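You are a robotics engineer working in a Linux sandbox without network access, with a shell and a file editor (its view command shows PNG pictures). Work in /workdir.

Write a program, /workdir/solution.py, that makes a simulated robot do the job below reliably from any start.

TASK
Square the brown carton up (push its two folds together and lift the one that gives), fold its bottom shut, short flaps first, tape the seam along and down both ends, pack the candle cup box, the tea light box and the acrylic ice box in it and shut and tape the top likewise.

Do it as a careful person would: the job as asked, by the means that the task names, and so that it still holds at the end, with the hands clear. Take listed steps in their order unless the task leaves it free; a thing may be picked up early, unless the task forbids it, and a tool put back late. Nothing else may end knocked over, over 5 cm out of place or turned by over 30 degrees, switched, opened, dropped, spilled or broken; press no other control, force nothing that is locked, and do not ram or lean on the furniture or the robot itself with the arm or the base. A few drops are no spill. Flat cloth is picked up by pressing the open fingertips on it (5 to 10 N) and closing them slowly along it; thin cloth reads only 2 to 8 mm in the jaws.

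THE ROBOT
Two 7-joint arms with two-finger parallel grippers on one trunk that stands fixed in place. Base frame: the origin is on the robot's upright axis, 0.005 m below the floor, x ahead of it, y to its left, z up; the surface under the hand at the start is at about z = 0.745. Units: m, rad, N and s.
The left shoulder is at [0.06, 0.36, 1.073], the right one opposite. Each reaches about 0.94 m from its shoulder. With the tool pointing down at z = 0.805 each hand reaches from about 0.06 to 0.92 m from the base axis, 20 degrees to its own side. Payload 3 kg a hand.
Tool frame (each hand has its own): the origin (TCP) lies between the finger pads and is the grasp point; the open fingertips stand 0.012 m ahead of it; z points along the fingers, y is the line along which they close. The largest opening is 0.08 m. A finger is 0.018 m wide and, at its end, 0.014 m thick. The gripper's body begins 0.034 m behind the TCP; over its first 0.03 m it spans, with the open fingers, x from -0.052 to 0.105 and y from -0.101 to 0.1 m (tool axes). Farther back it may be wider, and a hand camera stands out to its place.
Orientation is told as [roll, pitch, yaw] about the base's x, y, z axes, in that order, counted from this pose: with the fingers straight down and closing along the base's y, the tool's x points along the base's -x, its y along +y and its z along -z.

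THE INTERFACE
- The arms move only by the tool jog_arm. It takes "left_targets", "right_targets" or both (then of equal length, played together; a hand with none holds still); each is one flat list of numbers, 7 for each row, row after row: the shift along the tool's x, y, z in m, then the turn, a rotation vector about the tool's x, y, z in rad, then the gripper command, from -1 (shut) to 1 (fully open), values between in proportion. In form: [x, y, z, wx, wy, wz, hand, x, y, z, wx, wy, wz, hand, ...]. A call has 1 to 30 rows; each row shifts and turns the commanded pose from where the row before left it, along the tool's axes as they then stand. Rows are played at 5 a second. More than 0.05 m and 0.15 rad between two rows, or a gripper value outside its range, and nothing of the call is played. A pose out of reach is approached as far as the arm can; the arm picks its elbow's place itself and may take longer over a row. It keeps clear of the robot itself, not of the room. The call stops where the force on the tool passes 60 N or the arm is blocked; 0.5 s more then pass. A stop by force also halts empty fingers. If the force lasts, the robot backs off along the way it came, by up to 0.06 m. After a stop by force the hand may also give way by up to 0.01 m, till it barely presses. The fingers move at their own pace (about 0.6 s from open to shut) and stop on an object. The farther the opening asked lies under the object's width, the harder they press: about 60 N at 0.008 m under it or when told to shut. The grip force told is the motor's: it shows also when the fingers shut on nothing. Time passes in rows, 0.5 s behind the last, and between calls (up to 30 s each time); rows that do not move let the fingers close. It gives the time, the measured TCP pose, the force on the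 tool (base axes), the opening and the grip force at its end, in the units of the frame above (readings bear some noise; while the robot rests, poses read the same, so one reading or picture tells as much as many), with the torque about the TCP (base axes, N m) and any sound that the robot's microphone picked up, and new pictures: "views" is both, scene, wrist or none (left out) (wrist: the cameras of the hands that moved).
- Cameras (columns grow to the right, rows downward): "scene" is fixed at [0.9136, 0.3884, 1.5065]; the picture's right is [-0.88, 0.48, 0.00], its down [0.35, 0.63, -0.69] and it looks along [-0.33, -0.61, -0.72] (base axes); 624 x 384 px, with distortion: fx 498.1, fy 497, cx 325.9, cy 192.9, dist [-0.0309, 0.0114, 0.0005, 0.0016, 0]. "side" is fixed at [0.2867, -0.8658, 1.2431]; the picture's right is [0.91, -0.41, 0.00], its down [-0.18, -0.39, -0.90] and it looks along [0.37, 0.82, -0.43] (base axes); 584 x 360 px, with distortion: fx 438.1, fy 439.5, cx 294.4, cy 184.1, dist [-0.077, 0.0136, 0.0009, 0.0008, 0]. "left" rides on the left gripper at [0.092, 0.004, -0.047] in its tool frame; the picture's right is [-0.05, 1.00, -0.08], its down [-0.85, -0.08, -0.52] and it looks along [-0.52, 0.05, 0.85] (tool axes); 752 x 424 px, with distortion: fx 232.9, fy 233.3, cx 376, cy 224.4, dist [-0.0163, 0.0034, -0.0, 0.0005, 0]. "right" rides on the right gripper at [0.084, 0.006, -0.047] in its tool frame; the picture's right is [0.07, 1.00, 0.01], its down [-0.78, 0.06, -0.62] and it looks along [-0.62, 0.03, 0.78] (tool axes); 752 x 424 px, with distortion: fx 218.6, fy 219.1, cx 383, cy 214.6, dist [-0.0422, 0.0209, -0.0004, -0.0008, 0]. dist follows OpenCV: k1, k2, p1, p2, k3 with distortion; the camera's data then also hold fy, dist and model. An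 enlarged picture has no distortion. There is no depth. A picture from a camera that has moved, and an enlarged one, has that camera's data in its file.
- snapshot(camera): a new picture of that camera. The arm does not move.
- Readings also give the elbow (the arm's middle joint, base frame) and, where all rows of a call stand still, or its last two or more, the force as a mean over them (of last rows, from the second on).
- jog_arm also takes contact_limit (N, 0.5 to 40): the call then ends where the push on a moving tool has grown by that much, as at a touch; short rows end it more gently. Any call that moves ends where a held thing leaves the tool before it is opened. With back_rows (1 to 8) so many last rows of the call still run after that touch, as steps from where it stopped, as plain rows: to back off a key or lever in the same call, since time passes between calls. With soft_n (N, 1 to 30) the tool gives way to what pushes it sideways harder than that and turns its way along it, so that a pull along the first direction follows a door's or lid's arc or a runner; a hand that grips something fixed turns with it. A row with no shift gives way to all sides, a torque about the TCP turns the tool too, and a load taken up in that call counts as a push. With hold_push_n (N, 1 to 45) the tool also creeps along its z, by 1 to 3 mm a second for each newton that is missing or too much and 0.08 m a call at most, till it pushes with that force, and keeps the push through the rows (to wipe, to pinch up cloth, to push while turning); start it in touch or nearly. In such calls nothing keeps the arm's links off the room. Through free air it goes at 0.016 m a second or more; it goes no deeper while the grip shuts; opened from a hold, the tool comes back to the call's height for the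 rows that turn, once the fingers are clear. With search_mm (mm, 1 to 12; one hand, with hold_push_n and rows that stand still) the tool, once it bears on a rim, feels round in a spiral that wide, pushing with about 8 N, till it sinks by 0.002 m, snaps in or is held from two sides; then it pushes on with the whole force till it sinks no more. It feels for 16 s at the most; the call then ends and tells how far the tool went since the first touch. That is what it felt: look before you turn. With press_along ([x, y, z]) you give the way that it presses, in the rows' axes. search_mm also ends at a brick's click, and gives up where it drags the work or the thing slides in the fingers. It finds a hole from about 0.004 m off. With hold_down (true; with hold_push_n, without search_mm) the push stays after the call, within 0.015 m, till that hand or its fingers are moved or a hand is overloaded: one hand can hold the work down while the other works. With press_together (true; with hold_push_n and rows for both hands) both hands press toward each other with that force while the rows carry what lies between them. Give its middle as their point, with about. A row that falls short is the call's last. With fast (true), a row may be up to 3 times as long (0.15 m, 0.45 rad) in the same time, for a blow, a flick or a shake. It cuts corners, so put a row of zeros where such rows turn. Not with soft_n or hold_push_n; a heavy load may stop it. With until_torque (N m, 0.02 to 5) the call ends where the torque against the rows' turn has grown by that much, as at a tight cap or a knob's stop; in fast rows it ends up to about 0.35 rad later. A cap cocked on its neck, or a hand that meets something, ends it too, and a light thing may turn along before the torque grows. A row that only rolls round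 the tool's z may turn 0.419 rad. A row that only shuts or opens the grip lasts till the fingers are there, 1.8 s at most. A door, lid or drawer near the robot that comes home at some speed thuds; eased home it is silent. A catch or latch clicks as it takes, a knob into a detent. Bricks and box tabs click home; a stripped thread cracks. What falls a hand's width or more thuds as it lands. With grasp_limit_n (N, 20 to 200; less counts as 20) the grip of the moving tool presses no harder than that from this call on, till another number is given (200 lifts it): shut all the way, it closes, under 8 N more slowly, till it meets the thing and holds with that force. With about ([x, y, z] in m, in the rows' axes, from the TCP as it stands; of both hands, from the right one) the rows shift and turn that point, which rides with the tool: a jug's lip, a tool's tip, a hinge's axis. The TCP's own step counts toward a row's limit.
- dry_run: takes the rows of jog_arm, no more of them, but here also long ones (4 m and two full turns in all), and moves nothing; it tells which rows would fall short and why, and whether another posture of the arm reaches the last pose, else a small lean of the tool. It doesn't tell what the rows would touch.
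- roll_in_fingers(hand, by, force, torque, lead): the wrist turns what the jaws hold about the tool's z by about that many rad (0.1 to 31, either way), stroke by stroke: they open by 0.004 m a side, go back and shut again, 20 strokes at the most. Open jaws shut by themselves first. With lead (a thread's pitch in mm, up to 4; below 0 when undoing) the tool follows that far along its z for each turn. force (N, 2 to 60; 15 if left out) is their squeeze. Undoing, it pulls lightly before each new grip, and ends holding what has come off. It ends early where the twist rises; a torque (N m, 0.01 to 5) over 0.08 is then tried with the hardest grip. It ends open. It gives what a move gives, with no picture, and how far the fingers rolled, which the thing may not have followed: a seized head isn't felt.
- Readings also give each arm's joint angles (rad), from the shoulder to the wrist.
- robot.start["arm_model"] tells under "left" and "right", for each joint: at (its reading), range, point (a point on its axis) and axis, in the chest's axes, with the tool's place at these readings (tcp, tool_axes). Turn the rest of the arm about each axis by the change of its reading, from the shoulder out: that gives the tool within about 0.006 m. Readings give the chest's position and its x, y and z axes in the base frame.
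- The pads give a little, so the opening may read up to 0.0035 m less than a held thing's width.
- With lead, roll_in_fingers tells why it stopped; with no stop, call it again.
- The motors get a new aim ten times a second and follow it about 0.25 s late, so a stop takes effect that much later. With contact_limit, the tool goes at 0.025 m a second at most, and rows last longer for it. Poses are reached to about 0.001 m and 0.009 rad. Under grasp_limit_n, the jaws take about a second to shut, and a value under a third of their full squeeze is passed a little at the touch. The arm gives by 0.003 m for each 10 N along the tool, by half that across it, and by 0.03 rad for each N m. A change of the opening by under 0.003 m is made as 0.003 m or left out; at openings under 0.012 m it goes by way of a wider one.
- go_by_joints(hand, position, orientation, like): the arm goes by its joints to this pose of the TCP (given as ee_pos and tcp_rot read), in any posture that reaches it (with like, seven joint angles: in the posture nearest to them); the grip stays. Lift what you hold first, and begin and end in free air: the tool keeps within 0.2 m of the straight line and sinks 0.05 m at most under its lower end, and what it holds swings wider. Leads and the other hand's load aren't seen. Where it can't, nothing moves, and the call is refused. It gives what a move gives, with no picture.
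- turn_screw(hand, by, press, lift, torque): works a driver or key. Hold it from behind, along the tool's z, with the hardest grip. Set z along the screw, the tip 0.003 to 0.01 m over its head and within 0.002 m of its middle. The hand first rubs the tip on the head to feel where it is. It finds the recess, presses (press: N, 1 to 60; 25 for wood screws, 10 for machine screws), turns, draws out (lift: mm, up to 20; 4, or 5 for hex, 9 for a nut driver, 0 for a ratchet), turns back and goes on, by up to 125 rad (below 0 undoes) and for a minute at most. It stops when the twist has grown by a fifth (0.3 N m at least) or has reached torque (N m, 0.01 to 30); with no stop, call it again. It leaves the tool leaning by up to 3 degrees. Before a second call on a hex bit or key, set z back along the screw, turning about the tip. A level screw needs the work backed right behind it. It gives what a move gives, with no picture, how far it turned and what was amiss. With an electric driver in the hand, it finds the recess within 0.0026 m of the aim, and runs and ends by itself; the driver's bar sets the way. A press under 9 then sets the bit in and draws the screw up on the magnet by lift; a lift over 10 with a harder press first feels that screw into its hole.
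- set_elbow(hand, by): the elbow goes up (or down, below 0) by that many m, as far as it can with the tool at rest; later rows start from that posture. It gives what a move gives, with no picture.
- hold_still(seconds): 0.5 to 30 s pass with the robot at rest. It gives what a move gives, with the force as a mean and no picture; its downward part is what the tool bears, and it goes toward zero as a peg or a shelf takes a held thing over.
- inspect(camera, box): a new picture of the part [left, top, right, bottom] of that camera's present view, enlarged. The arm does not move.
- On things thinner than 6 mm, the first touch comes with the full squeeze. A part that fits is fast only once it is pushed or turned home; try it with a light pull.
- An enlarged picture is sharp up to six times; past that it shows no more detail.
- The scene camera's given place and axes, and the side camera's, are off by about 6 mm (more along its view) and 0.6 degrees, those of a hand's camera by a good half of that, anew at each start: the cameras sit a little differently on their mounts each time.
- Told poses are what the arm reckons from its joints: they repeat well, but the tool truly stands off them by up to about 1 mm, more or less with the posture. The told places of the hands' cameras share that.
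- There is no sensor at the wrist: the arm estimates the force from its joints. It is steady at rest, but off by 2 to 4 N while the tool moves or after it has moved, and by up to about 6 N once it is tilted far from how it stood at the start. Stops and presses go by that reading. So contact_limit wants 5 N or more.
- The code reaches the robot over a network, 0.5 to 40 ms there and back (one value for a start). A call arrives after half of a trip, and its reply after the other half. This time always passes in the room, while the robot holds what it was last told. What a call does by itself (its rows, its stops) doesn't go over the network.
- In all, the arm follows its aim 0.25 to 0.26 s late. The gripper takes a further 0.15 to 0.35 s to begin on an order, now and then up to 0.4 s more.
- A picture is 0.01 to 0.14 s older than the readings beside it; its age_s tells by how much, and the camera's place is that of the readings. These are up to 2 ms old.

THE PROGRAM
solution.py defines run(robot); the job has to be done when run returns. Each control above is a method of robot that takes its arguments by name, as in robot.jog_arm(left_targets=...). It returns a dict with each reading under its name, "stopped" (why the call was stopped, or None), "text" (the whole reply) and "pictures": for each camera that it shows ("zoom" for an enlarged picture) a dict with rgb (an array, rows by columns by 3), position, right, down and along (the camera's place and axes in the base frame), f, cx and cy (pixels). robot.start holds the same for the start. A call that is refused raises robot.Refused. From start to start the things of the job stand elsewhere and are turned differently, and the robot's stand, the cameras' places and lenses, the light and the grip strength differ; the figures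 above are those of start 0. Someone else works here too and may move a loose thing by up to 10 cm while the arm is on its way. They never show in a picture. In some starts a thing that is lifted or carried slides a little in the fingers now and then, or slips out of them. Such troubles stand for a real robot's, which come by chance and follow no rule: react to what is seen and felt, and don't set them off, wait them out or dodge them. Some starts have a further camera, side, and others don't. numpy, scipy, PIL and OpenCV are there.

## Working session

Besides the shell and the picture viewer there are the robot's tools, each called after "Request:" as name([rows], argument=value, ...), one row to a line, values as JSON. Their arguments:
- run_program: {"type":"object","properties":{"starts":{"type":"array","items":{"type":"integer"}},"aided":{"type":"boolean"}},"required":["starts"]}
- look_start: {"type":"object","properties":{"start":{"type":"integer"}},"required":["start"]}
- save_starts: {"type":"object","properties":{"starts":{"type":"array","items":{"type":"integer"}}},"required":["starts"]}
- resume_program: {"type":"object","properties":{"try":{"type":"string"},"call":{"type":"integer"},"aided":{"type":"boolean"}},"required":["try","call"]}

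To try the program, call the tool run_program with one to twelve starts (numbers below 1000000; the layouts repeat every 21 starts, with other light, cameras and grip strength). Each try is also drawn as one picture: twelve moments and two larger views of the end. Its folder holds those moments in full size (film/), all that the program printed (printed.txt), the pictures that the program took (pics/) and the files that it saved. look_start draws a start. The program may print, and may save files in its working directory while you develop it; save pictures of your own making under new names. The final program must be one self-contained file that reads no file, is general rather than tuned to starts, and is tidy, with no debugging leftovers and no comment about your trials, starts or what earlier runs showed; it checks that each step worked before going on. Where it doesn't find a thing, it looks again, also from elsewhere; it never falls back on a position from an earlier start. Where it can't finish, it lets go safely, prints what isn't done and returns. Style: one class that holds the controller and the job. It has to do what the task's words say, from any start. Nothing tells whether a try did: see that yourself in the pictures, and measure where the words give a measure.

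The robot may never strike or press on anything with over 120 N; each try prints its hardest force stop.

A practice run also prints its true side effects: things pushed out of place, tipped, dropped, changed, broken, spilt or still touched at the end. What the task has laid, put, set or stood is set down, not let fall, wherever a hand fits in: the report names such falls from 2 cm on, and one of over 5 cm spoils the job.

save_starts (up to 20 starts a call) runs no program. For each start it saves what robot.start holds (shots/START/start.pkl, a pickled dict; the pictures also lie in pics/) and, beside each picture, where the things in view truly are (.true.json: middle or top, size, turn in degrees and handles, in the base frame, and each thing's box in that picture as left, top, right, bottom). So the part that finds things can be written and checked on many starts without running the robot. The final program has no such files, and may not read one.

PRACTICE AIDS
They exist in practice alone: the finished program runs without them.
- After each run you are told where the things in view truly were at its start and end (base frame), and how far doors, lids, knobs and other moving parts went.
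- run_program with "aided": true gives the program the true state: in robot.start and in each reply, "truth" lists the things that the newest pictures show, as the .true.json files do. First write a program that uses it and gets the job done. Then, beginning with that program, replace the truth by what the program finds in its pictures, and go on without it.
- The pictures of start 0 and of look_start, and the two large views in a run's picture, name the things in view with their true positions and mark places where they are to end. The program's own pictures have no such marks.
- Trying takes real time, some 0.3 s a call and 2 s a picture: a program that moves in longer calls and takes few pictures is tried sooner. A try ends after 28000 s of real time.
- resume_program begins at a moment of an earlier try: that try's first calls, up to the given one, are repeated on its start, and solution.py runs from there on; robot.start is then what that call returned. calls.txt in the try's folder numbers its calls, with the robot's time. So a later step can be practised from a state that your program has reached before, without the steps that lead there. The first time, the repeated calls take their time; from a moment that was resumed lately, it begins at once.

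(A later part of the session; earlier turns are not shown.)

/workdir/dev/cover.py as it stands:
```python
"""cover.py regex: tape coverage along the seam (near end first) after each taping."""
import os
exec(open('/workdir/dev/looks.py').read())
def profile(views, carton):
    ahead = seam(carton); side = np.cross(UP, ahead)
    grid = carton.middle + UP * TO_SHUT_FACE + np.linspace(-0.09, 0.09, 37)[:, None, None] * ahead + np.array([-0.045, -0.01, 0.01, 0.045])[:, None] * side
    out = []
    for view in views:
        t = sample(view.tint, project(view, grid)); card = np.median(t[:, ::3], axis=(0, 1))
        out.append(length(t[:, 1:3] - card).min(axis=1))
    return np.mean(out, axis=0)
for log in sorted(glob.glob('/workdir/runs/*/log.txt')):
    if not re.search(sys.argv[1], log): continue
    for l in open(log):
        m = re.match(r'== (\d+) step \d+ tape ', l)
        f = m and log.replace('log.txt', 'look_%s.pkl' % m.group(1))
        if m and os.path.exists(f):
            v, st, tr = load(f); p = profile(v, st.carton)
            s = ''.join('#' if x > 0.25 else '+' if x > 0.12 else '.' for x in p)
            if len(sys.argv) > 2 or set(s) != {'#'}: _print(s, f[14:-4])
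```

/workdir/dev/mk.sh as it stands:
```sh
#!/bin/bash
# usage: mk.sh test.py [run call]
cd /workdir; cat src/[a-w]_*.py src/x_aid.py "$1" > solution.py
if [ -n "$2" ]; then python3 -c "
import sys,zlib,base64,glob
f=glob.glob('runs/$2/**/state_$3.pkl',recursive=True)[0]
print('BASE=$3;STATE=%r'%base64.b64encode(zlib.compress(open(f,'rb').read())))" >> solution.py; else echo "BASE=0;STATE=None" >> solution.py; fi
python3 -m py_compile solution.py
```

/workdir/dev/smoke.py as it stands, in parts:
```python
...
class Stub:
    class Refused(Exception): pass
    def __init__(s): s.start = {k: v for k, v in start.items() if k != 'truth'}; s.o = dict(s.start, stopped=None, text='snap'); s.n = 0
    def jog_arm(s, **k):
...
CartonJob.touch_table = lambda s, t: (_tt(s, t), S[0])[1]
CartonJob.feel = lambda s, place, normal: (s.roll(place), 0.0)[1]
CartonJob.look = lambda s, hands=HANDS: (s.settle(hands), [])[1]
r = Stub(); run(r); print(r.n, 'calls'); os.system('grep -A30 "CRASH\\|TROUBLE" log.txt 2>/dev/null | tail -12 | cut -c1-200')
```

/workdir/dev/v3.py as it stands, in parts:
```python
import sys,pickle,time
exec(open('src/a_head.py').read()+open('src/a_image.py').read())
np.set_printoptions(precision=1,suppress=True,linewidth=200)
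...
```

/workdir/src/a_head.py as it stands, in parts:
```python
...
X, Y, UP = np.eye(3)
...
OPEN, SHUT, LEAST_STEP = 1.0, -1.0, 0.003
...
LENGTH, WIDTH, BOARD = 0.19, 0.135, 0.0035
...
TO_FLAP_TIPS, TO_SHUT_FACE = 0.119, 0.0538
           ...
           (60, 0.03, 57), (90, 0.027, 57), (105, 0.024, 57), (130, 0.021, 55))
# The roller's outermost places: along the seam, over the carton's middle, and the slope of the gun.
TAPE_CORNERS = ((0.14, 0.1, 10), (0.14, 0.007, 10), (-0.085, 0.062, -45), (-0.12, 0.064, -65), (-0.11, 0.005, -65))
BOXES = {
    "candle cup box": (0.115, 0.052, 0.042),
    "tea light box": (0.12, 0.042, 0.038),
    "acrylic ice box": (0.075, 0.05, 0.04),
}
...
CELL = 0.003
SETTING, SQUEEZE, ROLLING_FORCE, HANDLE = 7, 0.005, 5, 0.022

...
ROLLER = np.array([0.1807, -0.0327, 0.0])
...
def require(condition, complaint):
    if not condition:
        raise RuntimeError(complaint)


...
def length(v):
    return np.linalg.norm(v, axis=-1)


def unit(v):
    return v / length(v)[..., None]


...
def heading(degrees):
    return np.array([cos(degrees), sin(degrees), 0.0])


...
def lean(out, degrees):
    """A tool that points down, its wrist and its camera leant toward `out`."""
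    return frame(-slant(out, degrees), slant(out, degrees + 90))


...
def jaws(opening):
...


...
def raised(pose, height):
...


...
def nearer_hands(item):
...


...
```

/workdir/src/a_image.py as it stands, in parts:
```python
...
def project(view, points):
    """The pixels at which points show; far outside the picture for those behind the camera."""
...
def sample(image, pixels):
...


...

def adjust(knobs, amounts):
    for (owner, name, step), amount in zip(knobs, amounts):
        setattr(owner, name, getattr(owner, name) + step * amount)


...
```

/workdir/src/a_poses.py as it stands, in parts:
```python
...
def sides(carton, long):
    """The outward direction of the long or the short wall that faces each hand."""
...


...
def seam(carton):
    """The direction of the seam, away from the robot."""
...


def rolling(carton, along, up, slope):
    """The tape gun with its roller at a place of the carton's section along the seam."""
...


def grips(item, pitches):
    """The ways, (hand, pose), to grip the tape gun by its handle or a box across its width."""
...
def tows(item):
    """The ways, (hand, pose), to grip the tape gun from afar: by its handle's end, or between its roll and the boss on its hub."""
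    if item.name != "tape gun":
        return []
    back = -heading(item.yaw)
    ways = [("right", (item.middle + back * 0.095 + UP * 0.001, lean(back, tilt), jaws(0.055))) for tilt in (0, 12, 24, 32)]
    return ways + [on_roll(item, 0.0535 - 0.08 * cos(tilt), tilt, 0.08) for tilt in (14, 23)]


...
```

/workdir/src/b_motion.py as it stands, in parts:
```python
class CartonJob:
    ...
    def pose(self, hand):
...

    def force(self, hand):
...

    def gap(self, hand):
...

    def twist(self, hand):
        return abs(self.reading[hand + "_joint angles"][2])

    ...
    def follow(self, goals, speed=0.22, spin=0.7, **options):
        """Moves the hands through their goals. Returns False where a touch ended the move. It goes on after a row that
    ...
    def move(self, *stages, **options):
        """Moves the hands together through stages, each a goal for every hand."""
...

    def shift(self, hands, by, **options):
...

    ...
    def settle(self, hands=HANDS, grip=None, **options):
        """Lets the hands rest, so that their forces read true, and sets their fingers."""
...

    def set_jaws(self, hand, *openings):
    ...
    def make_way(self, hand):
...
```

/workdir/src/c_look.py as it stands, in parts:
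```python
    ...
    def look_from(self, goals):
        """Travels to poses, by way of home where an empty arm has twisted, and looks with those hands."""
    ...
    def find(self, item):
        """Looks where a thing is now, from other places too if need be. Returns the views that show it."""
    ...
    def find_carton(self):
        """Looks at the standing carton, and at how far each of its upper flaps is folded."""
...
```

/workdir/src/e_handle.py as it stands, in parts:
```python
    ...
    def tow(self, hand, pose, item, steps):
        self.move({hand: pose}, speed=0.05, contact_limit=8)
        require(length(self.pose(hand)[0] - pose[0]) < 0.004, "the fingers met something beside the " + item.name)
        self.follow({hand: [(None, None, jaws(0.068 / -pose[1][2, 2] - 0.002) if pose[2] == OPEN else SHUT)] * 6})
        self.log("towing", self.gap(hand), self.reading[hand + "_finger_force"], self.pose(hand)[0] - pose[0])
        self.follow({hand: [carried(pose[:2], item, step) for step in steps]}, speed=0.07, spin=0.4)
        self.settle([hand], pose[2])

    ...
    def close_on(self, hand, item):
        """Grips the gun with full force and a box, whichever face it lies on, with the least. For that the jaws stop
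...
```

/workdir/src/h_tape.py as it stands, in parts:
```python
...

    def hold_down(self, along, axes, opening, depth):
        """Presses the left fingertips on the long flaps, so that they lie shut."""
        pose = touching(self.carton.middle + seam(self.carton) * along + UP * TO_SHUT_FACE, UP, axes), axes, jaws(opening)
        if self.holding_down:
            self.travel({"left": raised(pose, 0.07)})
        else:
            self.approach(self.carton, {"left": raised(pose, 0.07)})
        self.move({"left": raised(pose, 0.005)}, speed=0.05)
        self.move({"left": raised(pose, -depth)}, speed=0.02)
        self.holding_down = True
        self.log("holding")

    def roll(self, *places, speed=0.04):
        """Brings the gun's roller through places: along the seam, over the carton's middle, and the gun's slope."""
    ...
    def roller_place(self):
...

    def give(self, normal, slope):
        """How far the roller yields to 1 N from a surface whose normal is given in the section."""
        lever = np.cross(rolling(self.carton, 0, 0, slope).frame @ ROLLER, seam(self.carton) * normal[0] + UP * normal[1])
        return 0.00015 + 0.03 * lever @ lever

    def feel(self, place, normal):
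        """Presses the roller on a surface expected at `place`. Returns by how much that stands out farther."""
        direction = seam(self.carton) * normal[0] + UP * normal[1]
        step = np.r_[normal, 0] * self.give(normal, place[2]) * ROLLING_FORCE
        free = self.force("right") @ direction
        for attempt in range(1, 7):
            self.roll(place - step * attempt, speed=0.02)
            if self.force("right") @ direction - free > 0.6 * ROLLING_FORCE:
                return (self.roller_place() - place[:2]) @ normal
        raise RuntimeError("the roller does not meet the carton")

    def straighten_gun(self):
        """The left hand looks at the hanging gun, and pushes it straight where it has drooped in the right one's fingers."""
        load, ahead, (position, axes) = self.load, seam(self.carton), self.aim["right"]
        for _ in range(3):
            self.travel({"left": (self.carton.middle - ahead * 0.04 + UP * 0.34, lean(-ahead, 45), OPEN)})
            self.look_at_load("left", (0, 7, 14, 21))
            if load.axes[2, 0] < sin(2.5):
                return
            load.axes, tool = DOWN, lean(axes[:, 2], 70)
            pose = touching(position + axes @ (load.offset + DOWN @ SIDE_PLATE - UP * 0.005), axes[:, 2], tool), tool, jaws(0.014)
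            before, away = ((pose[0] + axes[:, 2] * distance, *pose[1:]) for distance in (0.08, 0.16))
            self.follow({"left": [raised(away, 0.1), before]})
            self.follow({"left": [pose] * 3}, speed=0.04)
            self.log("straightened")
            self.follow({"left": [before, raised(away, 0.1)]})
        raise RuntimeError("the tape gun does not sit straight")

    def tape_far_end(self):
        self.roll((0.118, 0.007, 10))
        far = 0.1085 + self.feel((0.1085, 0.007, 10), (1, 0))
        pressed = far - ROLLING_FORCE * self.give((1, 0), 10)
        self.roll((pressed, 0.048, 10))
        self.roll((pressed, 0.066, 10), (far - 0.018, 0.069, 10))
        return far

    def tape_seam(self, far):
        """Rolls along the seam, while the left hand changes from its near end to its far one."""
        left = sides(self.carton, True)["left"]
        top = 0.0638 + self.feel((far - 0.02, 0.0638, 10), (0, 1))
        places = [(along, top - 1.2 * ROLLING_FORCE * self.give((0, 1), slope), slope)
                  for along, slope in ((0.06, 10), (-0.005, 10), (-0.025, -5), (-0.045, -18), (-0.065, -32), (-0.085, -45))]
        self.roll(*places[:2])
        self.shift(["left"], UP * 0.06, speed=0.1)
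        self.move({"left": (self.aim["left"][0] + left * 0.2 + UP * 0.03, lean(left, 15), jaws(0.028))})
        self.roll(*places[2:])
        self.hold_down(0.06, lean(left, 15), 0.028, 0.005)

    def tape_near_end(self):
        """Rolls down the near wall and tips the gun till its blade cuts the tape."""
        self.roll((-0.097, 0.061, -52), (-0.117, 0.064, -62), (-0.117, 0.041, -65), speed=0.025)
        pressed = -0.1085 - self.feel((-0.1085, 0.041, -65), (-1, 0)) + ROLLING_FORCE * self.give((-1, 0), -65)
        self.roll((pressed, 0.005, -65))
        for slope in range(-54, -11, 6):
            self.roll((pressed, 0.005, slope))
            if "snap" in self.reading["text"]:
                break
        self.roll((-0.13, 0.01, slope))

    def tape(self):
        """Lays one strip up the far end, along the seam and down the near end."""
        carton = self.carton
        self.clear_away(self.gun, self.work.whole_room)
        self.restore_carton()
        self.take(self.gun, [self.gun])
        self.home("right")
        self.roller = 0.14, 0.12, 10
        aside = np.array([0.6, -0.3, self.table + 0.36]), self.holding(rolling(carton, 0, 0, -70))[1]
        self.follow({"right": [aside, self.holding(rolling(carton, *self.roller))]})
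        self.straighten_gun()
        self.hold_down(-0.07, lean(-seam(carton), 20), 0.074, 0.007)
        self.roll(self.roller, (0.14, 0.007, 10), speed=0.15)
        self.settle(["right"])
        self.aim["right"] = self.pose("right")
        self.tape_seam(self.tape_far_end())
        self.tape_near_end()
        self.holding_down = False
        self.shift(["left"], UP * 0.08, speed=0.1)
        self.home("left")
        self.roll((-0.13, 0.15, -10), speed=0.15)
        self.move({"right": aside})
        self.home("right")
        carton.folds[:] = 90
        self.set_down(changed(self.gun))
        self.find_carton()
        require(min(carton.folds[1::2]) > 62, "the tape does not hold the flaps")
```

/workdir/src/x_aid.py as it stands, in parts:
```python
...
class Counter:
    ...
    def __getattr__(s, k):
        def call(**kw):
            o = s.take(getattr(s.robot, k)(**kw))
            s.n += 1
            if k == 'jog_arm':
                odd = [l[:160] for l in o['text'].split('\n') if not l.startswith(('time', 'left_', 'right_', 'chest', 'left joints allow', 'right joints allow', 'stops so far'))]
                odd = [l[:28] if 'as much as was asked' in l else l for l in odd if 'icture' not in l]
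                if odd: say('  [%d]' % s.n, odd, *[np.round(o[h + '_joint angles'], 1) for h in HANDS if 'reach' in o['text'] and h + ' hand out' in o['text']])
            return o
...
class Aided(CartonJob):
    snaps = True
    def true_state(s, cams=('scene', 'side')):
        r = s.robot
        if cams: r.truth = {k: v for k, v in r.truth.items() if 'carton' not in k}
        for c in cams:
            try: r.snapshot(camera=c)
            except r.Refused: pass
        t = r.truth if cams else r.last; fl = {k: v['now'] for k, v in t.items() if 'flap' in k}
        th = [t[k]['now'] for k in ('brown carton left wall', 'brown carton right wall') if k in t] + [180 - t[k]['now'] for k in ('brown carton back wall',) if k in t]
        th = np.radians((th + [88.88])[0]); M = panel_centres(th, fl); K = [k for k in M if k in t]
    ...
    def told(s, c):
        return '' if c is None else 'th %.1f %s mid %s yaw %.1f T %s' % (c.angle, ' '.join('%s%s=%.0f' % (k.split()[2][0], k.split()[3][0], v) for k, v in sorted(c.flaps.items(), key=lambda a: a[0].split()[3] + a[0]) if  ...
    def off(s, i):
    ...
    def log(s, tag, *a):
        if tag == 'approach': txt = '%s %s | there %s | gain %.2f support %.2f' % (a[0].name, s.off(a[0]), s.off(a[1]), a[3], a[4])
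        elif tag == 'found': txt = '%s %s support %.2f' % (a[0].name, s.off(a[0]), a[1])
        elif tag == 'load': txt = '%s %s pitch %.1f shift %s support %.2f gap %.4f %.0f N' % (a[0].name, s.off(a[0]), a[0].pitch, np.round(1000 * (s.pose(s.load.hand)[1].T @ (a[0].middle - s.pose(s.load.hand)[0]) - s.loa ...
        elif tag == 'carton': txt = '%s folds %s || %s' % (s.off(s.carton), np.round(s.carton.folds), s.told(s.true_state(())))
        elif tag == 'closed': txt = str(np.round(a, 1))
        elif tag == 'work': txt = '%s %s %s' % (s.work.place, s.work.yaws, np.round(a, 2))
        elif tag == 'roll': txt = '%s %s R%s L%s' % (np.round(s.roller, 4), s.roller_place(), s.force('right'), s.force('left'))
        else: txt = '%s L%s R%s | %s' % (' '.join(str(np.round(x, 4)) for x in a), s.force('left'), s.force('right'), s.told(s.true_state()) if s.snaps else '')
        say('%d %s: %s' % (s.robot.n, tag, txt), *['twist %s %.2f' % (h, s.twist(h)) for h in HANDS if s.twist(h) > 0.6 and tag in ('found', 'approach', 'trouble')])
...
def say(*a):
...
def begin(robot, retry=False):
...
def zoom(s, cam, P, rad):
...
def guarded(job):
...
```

```bash
cd /workdir && cat > tmp/e.py <<'E'
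import sys; sys.path.insert(0,'dev'); from sub import *
sub('src/a_head.py','SETTING, SQUEEZE, ROLLING_FORCE, HANDLE = 7, 0.005, 5, 0.022','SETTING, SQUEEZE, HANDLE = 7, 0.005, 0.022\nHOLDING_FORCE, ROLLING_FORCE = 20, 8')
sub('src/a_poses.py',('''    """The ways, (hand, pose), to grip the tape gun from afar: by its handle's end, or between its roll and the boss on its hub."""
    if item.name != "tape gun":
        return []
''','''    """The ways, (hand, pose), to grip a thing from afar: by an end, or the tape gun between its roll and the boss on its hub."""
    if item.name == "carton":
        return []
    if item.name in BOXES:
        return [(hand, (position - unit(axes[:, 2] * [1, 1, 0]) * (item.size[0] / 2 - 0.022), axes, grip))
                for hand, (position, axes, grip) in grips(item, (-22, 22, 35))]
'''))
sub('src/e_handle.py','''        self.follow({hand: [(None, None, jaws(0.068 / -pose[1][2, 2] - 0.002) if pose[2] == OPEN else SHUT)] * 6})
''','''        if pose[2] == OPEN:
            self.set_jaws(hand, *[0.068 / -pose[1][2, 2] - 0.002] * 2)
        else:
            self.close_on(hand, item)
''')
sub('src/h_tape.py',('def hold_down(self, along, axes, opening, depth):','def hold_down(self, along, axes, opening):'),
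('''        self.move({"left": raised(pose, 0.005)}, speed=0.05)
        self.move({"left": raised(pose, -depth)}, speed=0.02)
''','''        free = self.force("left")[2]
        self.move({"left": raised(pose, 0.005)}, speed=0.05)
        self.move({"left": raised(pose, -0.006)}, speed=0.02)
        self.shift(["left"], UP * 0.00035 * (self.force("left")[2] - free - HOLDING_FORCE), speed=0.02)
'''),
('''    def feel(self''','''    def preload(self, normal, slope):
        """How far into a surface the roller is aimed, so that the tape sticks all along."""
        return ROLLING_FORCE * self.give(normal, slope) + 0.002

    def feel(self'''),
('* ROLLING_FORCE\n        free','* 5\n        free'),('range(1, 7)','range(1, 9)'),('> 0.6 * ROLLING_FORCE','> 3'),
('far - ROLLING_FORCE * self.give((1, 0), 10)\n        self.roll((pressed, 0.048, 10))','far - self.preload((1, 0), 10)\n        self.roll((pressed, 0.007, 10))\n        self.roll((pressed, 0.048, 10))'),
('0.0638 + self.feel((far - 0.02, 0.0638, 10)','0.0625 + self.feel((far - 0.02, 0.0625, 10)'),
('1.2 * ROLLING_FORCE * self.give((0, 1), slope)','self.preload((0, 1), slope)'),
('0.028, 0.005)','0.028)'),('0.074, 0.007)','0.074)'),
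('ROLLING_FORCE * self.give((-1, 0), -65)\n','self.preload((-1, 0), -65)\n        self.roll((pressed, 0.041, -65))\n'))
sub('src/x_aid.py',("txt = '%s %s R%s L%s' % (np.round(s.roller, 4), s.roller_place(), s.force('right'), s.force('left'))","txt = '%s %s R%s L%s' % (np.round(s.roller, 4), s.roller_place(), s.force('right'), s.force('left')) + (' gap %.1f %s' % (s.gap('right') * 1000, s.told(s.true_state())) if s.close_up else '')"),
("    snaps = True\n","    snaps, close_up = True, False\n"),("np.round(c.R[:, 1], 2))","np.round(c.R[:, 1], 3))"),
("            s.n += 1\n","            s.n += 1\n            if s.n > 1300: raise KeyError('call cap')\n"))
E
python3 tmp/e.py && cat > dev/t_tape.py <<'E'

def run(robot):
    s = begin(robot); s.until = s.done + 1 + (s.done == 10); s.close_up = True
    guarded(s)
E
grep "^==" runs/110_start98/log.txt | sed -n '7,12p'; dev/mk.sh dev/retry.py && OMP_NUM_THREADS=1 python3 dev/smoke.py
```

```text
== 157 step 7 fold_short_flaps t=457
== 177 step 8 trap_short_flaps t=515
== 189 step 9 swivel t=543
== 204 step 10 fold_last_flap t=586
== 204 step 11 make_room_to_tape t=586
== 271 step 12 tape t=725
The carton is packed, shut and taped.
479 calls
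```

```bash
cd /workdir && dev/mk.sh dev/t_tape.py 110_start98 204 && echo ok
```

```text
ok
```

Request:
resume_program(try="110_start98", call=204, aided=true)

```text
start 98: the program ran to its end; ended at 721 s after 109 calls; force stops 0; side effects: none; picture: runs/111_start98/film.png
truly, at the start (base frame, m): brown carton middle [0.459, -0.099, 0.744], turned -120.0 degrees; candle cup box middle [0.45, 0.085, 0.764], turned 69.0 degrees; brown carton inside top [0.42, -0.077, 0.814], turned -120.0 degrees; tea light box middle [0.356, 0.135, 0.762], turned -171.0 degrees; acrylic ice box middle [0.643, 0.102, 0.763], turned -143.0 degrees; brown carton back top flap middle [0.464, -0.259, 0.753], turned to 0.0 degrees (shut 90.0, open 0.0); brown carton front top flap middle [0.532, -0.142, 0.744], turned to 0.0 degrees (shut 90.0, open 0.0); brown carton left top flap middle [0.543, -0.117, 0.751], turned to 0.0 degrees (shut 90.0, open 0.0); brown carton right top flap middle [0.446, -0.281, 0.747], turned to -0.0 degrees (shut 90.0, open 0.0); brown carton back wall middle [0.39, -0.216, 0.753], turned to 178.0 degrees (shut 90.0, open 0.0); brown carton left wall middle [0.473, -0.076, 0.751], turned to 2.0 degrees (shut 90.0, open 0.0); brown carton right wall middle [0.376, -0.24, 0.747], turned to 2.0 degrees (shut 90.0, open 0.0); red tape gun middle [0.474, -0.435, 0.772], turned 13.0 degrees; brown carton back bottom flap middle [0.317, -0.173, 0.753], turned to 0.0 degrees (shut 90.0, open 0.0); brown carton left bottom flap middle [0.403, -0.034, 0.751], turned to 0.0 degrees (shut 90.0, open 0.0); brown carton right bottom flap middle [0.306, -0.198, 0.747], turned to -0.0 degrees (shut 90.0, open 0.0)
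truly, at the end (base frame, m): brown carton middle [0.469, 0.133, 0.862], turned -169.0 degrees; candle cup box middle [0.795, 0.176, 0.764], turned 10.0 degrees; brown carton inside top [0.482, 0.065, 0.906], turned -169.0 degrees; tea light box middle [0.626, -0.241, 0.762], turned -171.0 degrees; acrylic ice box middle [0.764, -0.559, 0.763], turned -176.0 degrees; brown carton right bottom flap middle [0.421, 0.053, 0.908], turned to 90.0 degrees (shut 90.0, open 0.0); brown carton front bottom flap middle [0.476, 0.099, 0.912], turned to 90.4 degrees (shut 90.0, open 0.0); brown carton back bottom flap middle [0.488, 0.031, 0.912], turned to 90.3 degrees (shut 90.0, open 0.0); brown carton back wall middle [0.494, -0.003, 0.862], turned to 90.5 degrees (shut 90.0, open 0.0); brown carton right wall middle [0.387, 0.047, 0.862], turned to 89.5 degrees (shut 90.0, open 0.0); brown carton front top flap middle [0.469, 0.133, 0.776], turned to 0.5 degrees (shut 90.0, open 0.0); brown carton right top flap middle [0.387, 0.047, 0.78], turned to 1.1 degrees (shut 90.0, open 0.0); brown carton back top flap middle [0.494, -0.003, 0.777], turned to 0.8 degrees (shut 90.0, open 0.0); brown carton left top flap middle [0.578, 0.083, 0.78], turned to -1.3 degrees (shut 90.0, open 0.0)
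truly, parts that move: brown carton back top flap turns from 90 (shut) to 0 (open) degrees: 0 at the start, -1.3 to 2.1 on the way, 0.8 at the end; brown carton front top flap turns from 90 (shut) to 0 (open) degrees: 0 at the start, 0 to 2.5 on the way, 0.5 at the end; brown carton left top flap turns from 90 (shut) to 0 (open) degrees: 0 at the start, -1.9 to 0 on the way, -1.3 at the end; brown carton right top flap turns from 90 (shut) to 0 (open) degrees: -0 at the start, -0 to 1.7 on the way, 1.1 at the end; brown carton back wall turns from 90 (shut) to 0 (open) degrees: 178 at the start, 45 to 178 on the way, 90.5 at the end; brown carton left wall turns from 90 (shut) to 0 (open) degrees: 2 at the start, 2 to 135 on the way, 89.5 at the end; brown carton right wall turns from 90 (shut) to 0 (open) degrees: 2 at the start, 2 to 135 on the way, 89.5 at the end; brown carton back bottom flap turns from 90 (shut) to 0 (open) degrees: 0 at the start, -19.8 to 90.4 on the way, 90.3 at the end
Stopped (until). Not done: turning the carton over, and all that follows it.
```

```bash
cd /workdir; sed 's/th [0-9.]* //; s/[lrfb][bt]=[-0-9]* //g; s/  */ /g' runs/111_start98/log.txt | cut -c1-190; python3 dev/cover.py 111 all; python3 tmp/t2.py 111
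```

```text
208 found: tape gun off [ 0. -2. 0.] yaw 0.1 support 0.86
211 approach: tape gun off [ 0. -2. 0.] yaw 0.1 | there off [3. 1. 0.] yaw 0.2 | gain 0.02 support 0.53 twist right 0.69
218 load: tape gun off [-44. -25. 37.] yaw 0.2 pitch 0.0 shift [-3.9 -0. -0.7] support 0.70 gap 0.0220 30 N
220 approach: carton off [ 1. -0. 0.] yaw 0.2 ang 89.2 | there off [0. 0. 0.] yaw 0.1 ang 89.6 | gain 0.00 support 0.59 twist left 0.76 twist right 0.80
225 holding: L[ 1.4 -2.1 22.2] R[ 0.8 2.1 -4.6] | mid [0.48 0.064 0.862] yaw -169.5 T [ 0.003 -0.001 -1. ]
228 roll: [ 0.14 0.007 10. ] [0.1396 0.0078] R[ 0.8 1.8 -3.6] L[ 1.1 -1.7 22.3] gap 22.0 mid [0.48 0.065 0.862] yaw -169.5 T [ 0.003 0.001 -1. ]
232 roll: [ 0.118 0.007 10. ] [0.1171 0.0071] R[ 0.6 2. -4.7] L[ 1.3 -1.8 22.4] gap 22.0 mid [0.48 0.065 0.862] yaw -169.5 T [ 0.003 0.001 -1. ]
 [233] ['heard: rip']
235 roll: [ 0.1033 0.007 10. ] [0.1086 0.0062] R[ 4.9 3.2 -4.9] L[ 0.1 -1.5 22.9] gap 22.0 mid [0.479 0.065 0.862] yaw -169.5 T [ 0.003 0.001 -1. ]
238 roll: [ 0.0983 0.007 10. ] [0.1049 0.0057] R[ 6.2 2.9 -3.1] L[-0.6 -1.4 23.3] gap 22.2 mid [0.479 0.064 0.862] yaw -169.6 T [ 0.003 -0. -1. ]
 [239] ['heard: rip']
241 roll: [ 0.0983 0.048 10. ] [0.1035 0.0468] R[ 5.6 2.4 -5.3] L[-0.9 -1.6 23.3] gap 22.2 mid [0.479 0.064 0.862] yaw -169.5 T [ 0.004 -0.001 -1. ]
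 [242] ['heard: rip']
244 roll: [ 0.0906 0.069 10. ] [0.0906 0.0689] R[ 0.5 1.4 -3.7] L[ 1.2 -1.5 22.1] gap 22.0 mid [0.48 0.064 0.862] yaw -169.5 T [ 0.003 -0.001 -1. ]
247 roll: [ 0.0886 0.0611 10. ] [0.0882 0.0615] R[ 0.3 3.8 -3.6] L[ 1.3 -1.5 21.9] gap 22.0 mid [0.48 0.064 0.862] yaw -169.5 T [ 0.003 -0.001 -1. ]
250 roll: [ 0.0886 0.0598 10. ] [0.088 0.0598] R[-0.5 2.1 -3.2] L[ 1.3 -1.6 22.1] gap 22.0 mid [0.48 0.064 0.862] yaw -169.5 T [ 0.003 -0.001 -1. ]
253 roll: [ 0.0886 0.0584 10. ] [0.0876 0.0592] R[ 0.8 1.6 -0.2] L[ 1.5 -1.4 21.7] gap 22.0 mid [0.48 0.064 0.862] yaw -169.5 T [ 0.003 -0.001 -1. ]
 [254] ['heard: rip, rip']
256 roll: [-0.005 0.055 10. ] [-0.0073 0.0585] R[2.5 2.6 6.4] L[ 1.1 -1.8 20.7] gap 22.0 mid [0.479 0.065 0.862] yaw -169.5 T [ 0.001 0.001 -1. ]
 [259] ['heard: rip, rip, rip']
 [260] ['heard: rip, rip']
262 roll: [ -0.085 0.0533 -45. ] [-0.0805 0.0581] R[1.7 2.9 4.4] L[-0.2 -0.1 2.5] gap 22.0 mid [0.479 0.065 0.862] yaw -169.4 T [-0.001 0.001 -1. ]
268 holding: L[-7. 0.2 19.8] R[2.1 2. 4. ] | mid [0.48 0.064 0.862] yaw -169.4 T [-0.001 -0.001 -1. ]
271 roll: [ -0.117 0.041 -65. ] [-0.1181 0.0408] R[-0.7 1.2 -4.1] L[-4.2 -2.1 17.3] gap 22.0 mid [0.48 0.064 0.862] yaw -169.6 T [-0.002 -0.001 -1. ]
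274 roll: [ -0.1061 0.041 -65. ] [-0.1073 0.0406] R[-1.2 2.6 -4.9] L[-3.6 -2. 18.4] gap 22.0 mid [0.48 0.064 0.862] yaw -169.5 T [-0.004 0.002 -1. ]
 [275] ['heard: rip']
277 roll: [ -0.1036 0.041 -65. ] [-0.1062 0.039 ] R[-4. 0.3 -4.4] L[-1.8 -1.3 17.5] gap 22.0 mid [0.481 0.064 0.862] yaw -169.3 T [-0.004 -0.001 -1. ]
280 roll: [ -0.1003 0.041 -65. ] [-0.1039 0.0391] R[-5.5 1.7 -2.5] L[ 3.5 -0.6 16.3] gap 22.0 mid [0.483 0.065 0.862] yaw -169.1 T [-0.003 -0.001 -1. ]
 [281] ['heard: rip']
283 roll: [ -0.1003 0.005 -65. ] [-0.1018 0.0037] R[ 0. 0.8 -4.3] L[ 3.4 0.5 18. ] gap 22.0 mid [0.484 0.065 0.862] yaw -169.2 T [-0.001 -0.001 -1. ]
286 roll: [ -0.1003 0.005 -54. ] [-0.1027 0.0043] R[-4.4 -0.1 -4.9] L[ 3.5 0.4 17.5] gap 22.0 mid [0.484 0.065 0.862] yaw -169.2 T [-0.001 -0.001 -1. ]
 [287] ['heard: rip']
289 roll: [ -0.1003 0.005 -48. ] [-0.1029 0.0039] R[-2.1 1.6 -6.6] L[ 3.4 0.6 18.2] gap 22.0 mid [0.484 0.065 0.862] yaw -169.2 T [-0.001 -0.001 -1. ]
 [290] ['heard: snap']
292 roll: [ -0.1003 0.005 -42. ] [-0.1033 0.0037] R[-5.3 -0.4 -3.1] L[ 3.8 0.3 17.3] gap 22.0 mid [0.484 0.065 0.862] yaw -169.2 T [-0.001 -0.002 -1. ]
295 roll: [ -0.13 0.01 -42. ] [-0.1311 0.0105] R[ 1.8 2.9 -5.3] L[ 3. 0.6 18. ] gap 22.0 mid [0.484 0.065 0.862] yaw -169.2 T [-0.001 -0.001 -1. ]
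300 roll: [ -0.13 0.15 -10. ] [-0.1289 0.15 ] R[ 1.2 1.5 -4.6] L[-0.1 -0.5 2.2] gap 22.0 mid [0.482 0.065 0.862] yaw -169.2 T [ 0.001 -0.001 -1. ]
304 load: tape gun off [3. 0. 1.] yaw 0.0 pitch 1.0 shift [ 0.3 -0. -0.2] support 0.35 gap 0.0220 30 N
 [306] ['stopped in row 6 (right hand']
308 lowered: [0.0005 0.0003 0.001 ] L[-1.1 -0.7 1.3] R[ 0.7 -0.9 -1.1] | 
313 found: carton off [1. 1. 1.] yaw -0.2 ang 89.8 support 0.47 twist right 0.72
313 carton: off [1. 1. 1.] yaw -0.2 ang 89.7 folds [90. 90. 90. 90.] || mid [0.482 0.065 0.861] yaw -169.2 T [-0.003 -0.002 -1. ]
== 313 step 12 tape t=721
##################################### 111_start98/look_313
#################++.. 111_start98
```

```bash
cd /workdir && cat > dev/t_far.py <<'E'

def far_end(s):
    def st(tag): say(tag, np.round(s.roller, 4), 'defl', np.round(1000 * (s.roller_place() - s.roller[:2]), 1), 'F', s.force('right'), 'M', np.round(s.reading['right_moment'], 2), 'gap %.2f' % (s.gap('right') * 1000), s.reading['right_finger_force'])
    Aided.log = lambda *a: None
    s.settle(['right'], grasp_limit_n=20); st('limit')
    s.roll((0.114, 0.007, 10)); st('free')
    for x in (0.111, 0.109, 0.107, 0.106, 0.105, 0.104, 0.103, 0.102, 0.101, 0.1, 0.098, 0.096, 0.093, 0.09, 0.085):
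        s.roll((x, 0.007, 10), speed=0.01); st('in')
    for z in (0.014, 0.021, 0.028, 0.035, 0.042):
        s.roll((0.085, z, 10)); st('up')
    for x in (0.1, 0.12):
        s.roll((x, 0.042, 10)); st('out')
    zoom(s, 'scene', s.carton.middle + X * 0.09, 0.1)
    raise KeyError
def run(robot):
    s = begin(robot); Aided.tape_far_end = far_end
    guarded(s)
E
dev/mk.sh dev/t_far.py 110_start98 204 && echo ok
```

```text
ok
```

Request:
resume_program(try="110_start98", call=204, aided=true)

```text
start 98: the program ran to its end; ended at 663 s after 49 calls; force stops 0; side effects: carton back bottom is still touched; carton front bottom is still touched; carton taper is still touched; picture: runs/112_start98/film.png
truly, at the start (base frame, m): brown carton middle [0.459, -0.099, 0.744], turned -120.0 degrees; candle cup box middle [0.45, 0.085, 0.764], turned 69.0 degrees; brown carton inside top [0.42, -0.077, 0.814], turned -120.0 degrees; tea light box middle [0.356, 0.135, 0.762], turned -171.0 degrees; acrylic ice box middle [0.643, 0.102, 0.763], turned -143.0 degrees; brown carton back top flap middle [0.464, -0.259, 0.753], turned to 0.0 degrees (shut 90.0, open 0.0); brown carton front top flap middle [0.532, -0.142, 0.744], turned to 0.0 degrees (shut 90.0, open 0.0); brown carton left top flap middle [0.543, -0.117, 0.751], turned to 0.0 degrees (shut 90.0, open 0.0); brown carton right top flap middle [0.446, -0.281, 0.747], turned to -0.0 degrees (shut 90.0, open 0.0); brown carton back wall middle [0.39, -0.216, 0.753], turned to 178.0 degrees (shut 90.0, open 0.0); brown carton left wall middle [0.473, -0.076, 0.751], turned to 2.0 degrees (shut 90.0, open 0.0); brown carton right wall middle [0.376, -0.24, 0.747], turned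 to 2.0 degrees (shut 90.0, open 0.0); red tape gun middle [0.474, -0.435, 0.772], turned 13.0 degrees; brown carton back bottom flap middle [0.317, -0.173, 0.753], turned to 0.0 degrees (shut 90.0, open 0.0); brown carton left bottom flap middle [0.403, -0.034, 0.751], turned to 0.0 degrees (shut 90.0, open 0.0); brown carton right bottom flap middle [0.306, -0.198, 0.747], turned to -0.0 degrees (shut 90.0, open 0.0)
truly, at the end (base frame, m): brown carton middle [0.467, 0.133, 0.862], turned -169.0 degrees; candle cup box middle [0.795, 0.176, 0.764], turned 10.0 degrees; brown carton inside top [0.48, 0.064, 0.906], turned -169.0 degrees; tea light box middle [0.626, -0.241, 0.762], turned -171.0 degrees; acrylic ice box middle [0.764, -0.559, 0.763], turned -176.0 degrees; brown carton right bottom flap middle [0.418, 0.053, 0.908], turned to 90.0 degrees (shut 90.0, open 0.0); red tape gun middle [0.671, 0.102, 1.036], turned -168.0 degrees; brown carton right wall middle [0.384, 0.046, 0.862], turned to 89.5 degrees (shut 90.0, open 0.0); brown carton back bottom flap middle [0.485, 0.03, 0.912], turned to 90.3 degrees (shut 90.0, open 0.0); brown carton front bottom flap middle [0.474, 0.099, 0.912], turned to 90.3 degrees (shut 90.0, open 0.0); brown carton back wall middle [0.492, -0.004, 0.862], turned to 90.5 degrees (shut 90.0, open 0.0); brown carton left bottom flap middle [0.541, 0.076, 0.908], turned to 90.0 degrees (shut 90.0, open 0.0); brown carton right top flap middle [0.385, 0.047, 0.78], turned to 1.1 degrees (shut 90.0, open 0.0); brown carton back top flap middle [0.491, -0.003, 0.776], turned to 1.8 degrees (shut 90.0, open 0.0); brown carton left wall middle [0.575, 0.082, 0.862], turned to 89.5 degrees (shut 90.0, open 0.0); brown carton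 front top flap middle [0.467, 0.132, 0.776], turned to 0.4 degrees (shut 90.0, open 0.0)
truly, parts that move: brown carton back top flap turns from 90 (shut) to 0 (open) degrees: 0 at the start, 0 to 1.9 on the way, 1.8 at the end; brown carton front top flap turns from 90 (shut) to 0 (open) degrees: 0 at the start, 0 to 1.4 on the way, 0.4 at the end; brown carton left top flap turns from 90 (shut) to 0 (open) degrees: 0 at the start, -1.3 to 0 on the way, -1.3 at the end; brown carton right top flap turns from 90 (shut) to 0 (open) degrees: -0 at the start, -0 to 1.1 on the way, 1.1 at the end; brown carton back wall turns from 90 (shut) to 0 (open) degrees: 178 at the start, 90.5 to 178 on the way, 90.5 at the end; brown carton left wall turns from 90 (shut) to 0 (open) degrees: 2 at the start, 2 to 89.5 on the way, 89.5 at the end; brown carton right wall turns from 90 (shut) to 0 (open) degrees: 2 at the start, 2 to 89.5 on the way, 89.5 at the end; brown carton back bottom flap turns from 90 (shut) to 0 (open) degrees: 0 at the start, 0 to 90.3 on the way, 90.3 at the end
CRASH KeyError()
```

```bash
cd /workdir; sed 's/  */ /g' runs/112_start98/log.txt | cut -c1-150 | sed -n '5,36p'
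```

```text
225 holding: L[-0.2 -0.2 25.4] R[ 0.8 2.8 -3.8] | th 89.5 bb=90 fb=90 lb=90 rb=90 mid [0.479 0.065 0.862] yaw -169.4 T [ 0.002 0.001 -1. ]
226 roll: [ 0.14 0.007 10. ] [0.1427 0.0044] R[ 2. 2. -5.5] L[ 0.3 -1. 24.8]
limit [ 0.14 0.007 10. ] defl [ 2.7 -2.6] F [ 0.6 2.2 -4.7] M [ 0.5 -0.38 -0.03] gap 22.00 17.9
free [ 0.114 0.007 10. ] defl [0. 0.2] F [ 1.6 2.1 -4.1] M [ 0.53 -0.25 -0.03] gap 22.00 18.4
in [ 0.111 0.007 10. ] defl [ 0.6 -0.3] F [ 0.4 1.5 -4.7] M [ 0.59 -0.26 -0.16] gap 22.00 18.2
in [ 0.109 0.007 10. ] defl [ 0.4 -0.5] F [ 0.9 2.9 -4.8] M [ 0.62 -0.21 -0.07] gap 22.00 17.8
in [ 0.107 0.007 10. ] defl [ 1.9 -0.2] F [ 3.6 1.5 -5.6] M [ 0.7 -0.58 0.02] gap 22.00 18.2
in [ 0.106 0.007 10. ] defl [ 2.9 -0.9] F [ 3.6 2.3 -5.1] M [ 0.66 -0.71 -0.14] gap 22.00 17.9
in [ 0.105 0.007 10. ] defl [ 2.8 -1. ] F [ 3.1 1.7 -4.2] M [ 0.51 -0.7 -0.1 ] gap 22.00 18.5
in [ 0.104 0.007 10. ] defl [ 3.2 -1.2] F [ 4.9 3. -3.8] M [ 0.54 -0.74 0.12] gap 22.00 18.3
in [ 0.103 0.007 10. ] defl [ 3.4 -0.9] F [ 5.1 1.6 -4.3] M [ 0.62 -0.71 0.06] gap 22.20 18.5
in [ 0.102 0.007 10. ] defl [ 4. -1.5] F [ 4.7 2.8 -5.2] M [ 0.8 -0.71 -0.01] gap 22.20 18.9
in [ 0.101 0.007 10. ] defl [ 3.6 -1.2] F [ 2.6 3.4 -4.5] M [ 0.72 -0.85 -0.35] gap 22.20 18.9
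in [ 0.1 0.007 10. ] defl [ 4.1 -1.3] F [ 3.1 3.7 -4.7] M [ 0.69 -0.87 -0.35] gap 22.40 18.8
in [ 0.098 0.007 10. ] defl [ 4.1 -1.4] F [ 4.6 3.5 -5.3] M [ 0.75 -0.85 -0.16] gap 22.70 19.9
 [241] ['heard: rip']
in [ 0.096 0.007 10. ] defl [ 4.6 -1.4] F [ 5.9 2.6 -5.8] M [ 0.83 -0.88 -0.07] gap 22.70 20.6
in [ 0.093 0.007 10. ] defl [ 4. -0.8] F [ 5.4 3.2 -5.7] M [ 0.74 -0.92 -0.02] gap 23.10 19.2
in [ 0.09 0.007 10. ] defl [ 4.2 -1.4] F [ 5.4 4.5 -4.4] M [ 0.62 -0.93 0.03] gap 23.50 20.1
in [ 0.085 0.007 10. ] defl [ 4.8 -1.5] F [ 4.4 3.7 -4.4] M [ 0.63 -0.95 -0.12] gap 24.00 18.9
up [ 0.085 0.014 10. ] defl [ 4.4 -2.1] F [ 4.5 3. -5.6] M [ 0.67 -0.8 0.01] gap 24.00 19.0
up [ 0.085 0.021 10. ] defl [ 3.9 -2. ] F [ 4.5 2.3 -6.2] M [ 0.81 -0.71 -0.04] gap 24.00 19.2
up [ 0.085 0.028 10. ] defl [ 4. -2.] F [ 4.8 2.7 -6. ] M [ 0.7 -0.78 -0.01] gap 24.00 19.4
up [ 0.085 0.035 10. ] defl [ 3.9 -1.6] F [ 5.3 3.2 -4.3] M [ 0.61 -0.95 0.09] gap 24.00 19.0
up [ 0.085 0.042 10. ] defl [ 3.5 -1.5] F [ 4.3 3.4 -3.5] M [ 0.44 -0.79 -0.16] gap 24.00 19.6
out [ 0.1 0.042 10. ] defl [ 0.7 -1.2] F [ 0.9 1.9 -3.8] M [ 0.36 -0.49 -0.25] gap 22.70 17.7
out [ 0.12 0.042 10. ] defl [-1. -0.9] F [-0.9 1.6 -5.1] M [ 0.44 -0.24 -0.32] gap 22.00 18.6
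CRASH Traceback (most recent call last):
 File "solution.py", line 1995, in guarded
 try: job.run()
 ~~~~~~~^^
 File "solution.py", line 1876, in run
```

```bash
cd /workdir && cat > tmp/e.py <<'E'
import sys; sys.path.insert(0,'dev'); from sub import *
cut('src/h_tape.py','    def give(self','    def straighten_gun','''    def press(self, normal, *places):
        """Rolls through places on a surface whose normal is given in the section. Tape sticks only under a firm
        roller, so each aim lies as far beyond where the roller stands as the arm gives under the rolling force."""
        for place in places:
            lever = np.cross(rolling(self.carton, *place).frame @ ROLLER, seam(self.carton) * normal[0] + UP * normal[1])
            beyond = 0.001 + ROLLING_FORCE * (0.00015 + 0.03 * lever @ lever)
            self.roll(place - np.r_[normal, 0] * ((place[:2] - self.roller_place()) @ normal + beyond))

    def feel(self, normal):
        """Brings the roller onto a surface. Returns how far out the roller then stands."""
        direction = seam(self.carton) * normal[0] + UP * normal[1]
        free = self.force("right") @ direction
        for _ in range(6):
            self.press(normal, self.roller)
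            if self.force("right") @ direction - free > 4 or "rip" in self.heard():
                return self.roller_place() @ normal
        raise RuntimeError("the roller does not meet the carton")

''')
cut('src/h_tape.py','    def tape_far_end','    def tape(self)','''    def tape_far_end(self):
        self.roll((0.112, 0.005, 10))
        self.feel((1, 0))
        self.press((1, 0), *((0.1, height, 10) for height in (0.005, 0.024, 0.042)))
        self.roll((self.roller[0], 0.064, 10), (0.087, 0.064, 10))

    def tape_seam(self):
        """Rolls along the seam, while the left hand changes from its near end to its far one."""
        left = sides(self.carton, True)["left"]
        places = [(along, 0.06, slope) for along, slope in SEAM]
        self.feel((0, 1))
        self.press((0, 1), *places[:4])
        self.shift(["left"], UP * 0.06, speed=0.1)
        self.move({"left": (self.aim["left"][0] + left * 0.2 + UP * 0.03, lean(left, 15), jaws(0.028))})
        self.press((0, 1), *places[4:])
        self.hold_down(0.06, lean(left, 15), 0.028)

    def tape_near_end(self):
        """Rolls down the near wall and tips the gun till its blade cuts the tape."""
        self.roll((-0.097, 0.061, -52), (-0.117, 0.064, -62), (-0.117, 0.041, -65), (-0.111, 0.041, -65), speed=0.025)
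        self.feel((-1, 0))
        self.press((-1, 0), *((-0.1, height, -65) for height in (0.038, 0.022, 0.005, 0.003)))
        for slope in range(-54, -11, 6):
            self.roll((*self.roller[:2], slope))
            if "snap" in self.heard():
                break
        self.roll((-0.13, 0.01, slope))

    def check_tape(self):
        """Looks at the strip from over both ends."""
        carton, hand = self.carton, nearer_hands(self.carton)[0]
        self.find(carton)
        self.make_way(hand)
        for out in (seam(carton), -seam(carton)):
            views = self.look_from({hand: (carton.middle + out * 0.1 + UP * 0.15, lean(out, 0), OPEN)})
            self.log("taped", tape_contrast(*views, carton, out))
            require(tape_contrast(*views, carton, out).min() > 0.05, "the tape does not lie along the seam and down both ends")

''')
sub('src/h_tape.py',('''        self.roll(self.roller, (0.14, 0.007, 10), speed=0.15)''','''        self.roll(self.roller, (0.14, 0.005, 10), speed=0.15)'''),
('''        self.tape_seam(self.tape_far_end())
''','''        self.tape_far_end()
        self.tape_seam()
'''),('''        self.find_carton()
        require(min(carton.folds[1::2]) > 62, "the tape does not hold the flaps")
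''','''        self.check_tape()
'''),('''Brings the roller onto a surface. Returns how far out the roller then stands.''','Brings the roller onto a surface.'),('return self.roller_place() @ normal\n        raise','return\n        raise'))
sub('src/a_head.py','''# The roller's outermost''','''# Rolling the tape on: places along the seam, and the slope of the gun there.
SEAM = ((0.08, 10), (0.055, 10), (0.025, 10), (-0.005, 10), (-0.025, -5), (-0.045, -18), (-0.065, -32), (-0.085, -45))
# The roller's outermost''')
sub('src/b_motion.py','''    def twist(self''','''    def heard(self):
        return " ".join(re.findall("heard: (.*)", self.reading["text"]))

    def twist(self''')
sub('src/a_image.py','''def adjust(knobs''','''def tape_contrast(view, carton, out):
    """How far the tape's colour stands out from the card's, from the seam's middle on and down the end that faces `out`."""
    line = np.array([out * along + UP * TO_SHUT_FACE for along in np.arange(0, 0.085, 0.01)]
                    + [out * (LENGTH / 2 + BOARD) + UP * height for height in (0.036, 0.028, 0.02)])
    across = np.outer([-0.012, -0.008, 0.008, 0.012, -0.05, -0.042, 0.042, 0.05], heading(carton.yaw + carton.angle))
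    tints = sample(view.tint, project(view, carton.middle + line[:, None] + across))
    return length(tints[:, :4].mean(axis=1) - tints[:, 4:].mean(axis=1))


def adjust(knobs''')
sub('src/x_aid.py',"elif tag == 'closed'","elif tag == 'taped': txt = str(np.round(a[0], 2))\n        elif tag == 'closed'")
sub('dev/smoke.py',("CartonJob.feel = lambda s, place, normal: (s.roll(place), 0.0)[1]\n","def tape_contrast(*a): return np.ones(3)\n"),("text='snap'","text='heard: rip, snap'"))
E
python3 tmp/e.py && grep -n "\[306\]" runs/111_start98/log.txt; dev/mk.sh dev/retry.py && OMP_NUM_THREADS=1 python3 dev/smoke.py; cat > dev/t_tape.py <<'E'

def run(robot):
    s = begin(robot); s.until = s.done + 1 + (s.done == 10)
    far = Aided.tape_far_end
    Aided.tape_far_end = lambda s: (s.settle(['right'], grasp_limit_n=22), far(s))
    guarded(s)
E
dev/mk.sh dev/t_tape.py 110_start98 204 && echo ok
```

```text
39:  [306] ['stopped in row 6 (right hand']
The carton is packed, shut and taped.
506 calls
ok
```

Request:
resume_program(try="110_start98", call=204)

```text
start 98: the program ran to its end; ended at 746 s after 81 calls; force stops 0; side effects: none; picture: runs/113_start98/film.png
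truly, at the start (base frame, m): brown carton middle [0.459, -0.099, 0.744], turned -120.0 degrees; candle cup box middle [0.45, 0.085, 0.764], turned 69.0 degrees; brown carton inside top [0.42, -0.077, 0.814], turned -120.0 degrees; tea light box middle [0.356, 0.135, 0.762], turned -171.0 degrees; acrylic ice box middle [0.643, 0.102, 0.763], turned -143.0 degrees; brown carton back top flap middle [0.464, -0.259, 0.753], turned to 0.0 degrees (shut 90.0, open 0.0); brown carton front top flap middle [0.532, -0.142, 0.744], turned to 0.0 degrees (shut 90.0, open 0.0); brown carton left top flap middle [0.543, -0.117, 0.751], turned to 0.0 degrees (shut 90.0, open 0.0); brown carton right top flap middle [0.446, -0.281, 0.747], turned to -0.0 degrees (shut 90.0, open 0.0); brown carton back wall middle [0.39, -0.216, 0.753], turned to 178.0 degrees (shut 90.0, open 0.0); brown carton left wall middle [0.473, -0.076, 0.751], turned to 2.0 degrees (shut 90.0, open 0.0); brown carton right wall middle [0.376, -0.24, 0.747], turned to 2.0 degrees (shut 90.0, open 0.0); red tape gun middle [0.474, -0.435, 0.772], turned 13.0 degrees; brown carton back bottom flap middle [0.317, -0.173, 0.753], turned to 0.0 degrees (shut 90.0, open 0.0); brown carton left bottom flap middle [0.403, -0.034, 0.751], turned to 0.0 degrees (shut 90.0, open 0.0); brown carton right bottom flap middle [0.306, -0.198, 0.747], turned to -0.0 degrees (shut 90.0, open 0.0)
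truly, at the end (base frame, m): brown carton middle [0.47, 0.134, 0.862], turned -169.0 degrees; candle cup box middle [0.795, 0.176, 0.764], turned 10.0 degrees; brown carton inside top [0.483, 0.066, 0.906], turned -169.0 degrees; tea light box middle [0.626, -0.241, 0.762], turned -171.0 degrees; acrylic ice box middle [0.764, -0.559, 0.763], turned -176.0 degrees; brown carton right bottom flap middle [0.421, 0.054, 0.908], turned to 90.0 degrees (shut 90.0, open 0.0); brown carton back bottom flap middle [0.489, 0.031, 0.912], turned to 90.3 degrees (shut 90.0, open 0.0); brown carton front bottom flap middle [0.477, 0.1, 0.912], turned to 90.4 degrees (shut 90.0, open 0.0); brown carton right wall middle [0.388, 0.048, 0.862], turned to 89.5 degrees (shut 90.0, open 0.0); brown carton back wall middle [0.495, -0.002, 0.862], turned to 90.5 degrees (shut 90.0, open 0.0); brown carton right top flap middle [0.388, 0.048, 0.78], turned to 1.1 degrees (shut 90.0, open 0.0); brown carton left wall middle [0.578, 0.084, 0.862], turned to 89.5 degrees (shut 90.0, open 0.0); brown carton front top flap middle [0.47, 0.134, 0.776], turned to 0.2 degrees (shut 90.0, open 0.0); brown carton back top flap middle [0.495, -0.002, 0.777], turned to 0.7 degrees (shut 90.0, open 0.0); brown carton left top flap middle [0.579, 0.084, 0.78], turned to -1.3 degrees (shut 90.0, open 0.0); red tape gun middle [0.474, -0.437, 0.772], turned 13.0 degrees
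truly, parts that move: brown carton back top flap turns from 90 (shut) to 0 (open) degrees: 0 at the start, 0 to 2.3 on the way, 0.7 at the end; brown carton front top flap turns from 90 (shut) to 0 (open) degrees: 0 at the start, 0 to 1.2 on the way, 0.2 at the end; brown carton left top flap turns from 90 (shut) to 0 (open) degrees: 0 at the start, -1.3 to 0 on the way, -1.3 at the end; brown carton right top flap turns from 90 (shut) to 0 (open) degrees: -0 at the start, -0 to 1.1 on the way, 1.1 at the end; brown carton back wall turns from 90 (shut) to 0 (open) degrees: 178 at the start, 90.5 to 178 on the way, 90.5 at the end; brown carton left wall turns from 90 (shut) to 0 (open) degrees: 2 at the start, 2 to 89.5 on the way, 89.5 at the end; brown carton right wall turns from 90 (shut) to 0 (open) degrees: 2 at the start, 2 to 89.5 on the way, 89.5 at the end; brown carton back bottom flap turns from 90 (shut) to 0 (open) degrees: 0 at the start, 0 to 90.4 on the way, 90.3 at the end
Stopped (until). Not done: turning the carton over, and all that follows it.
```

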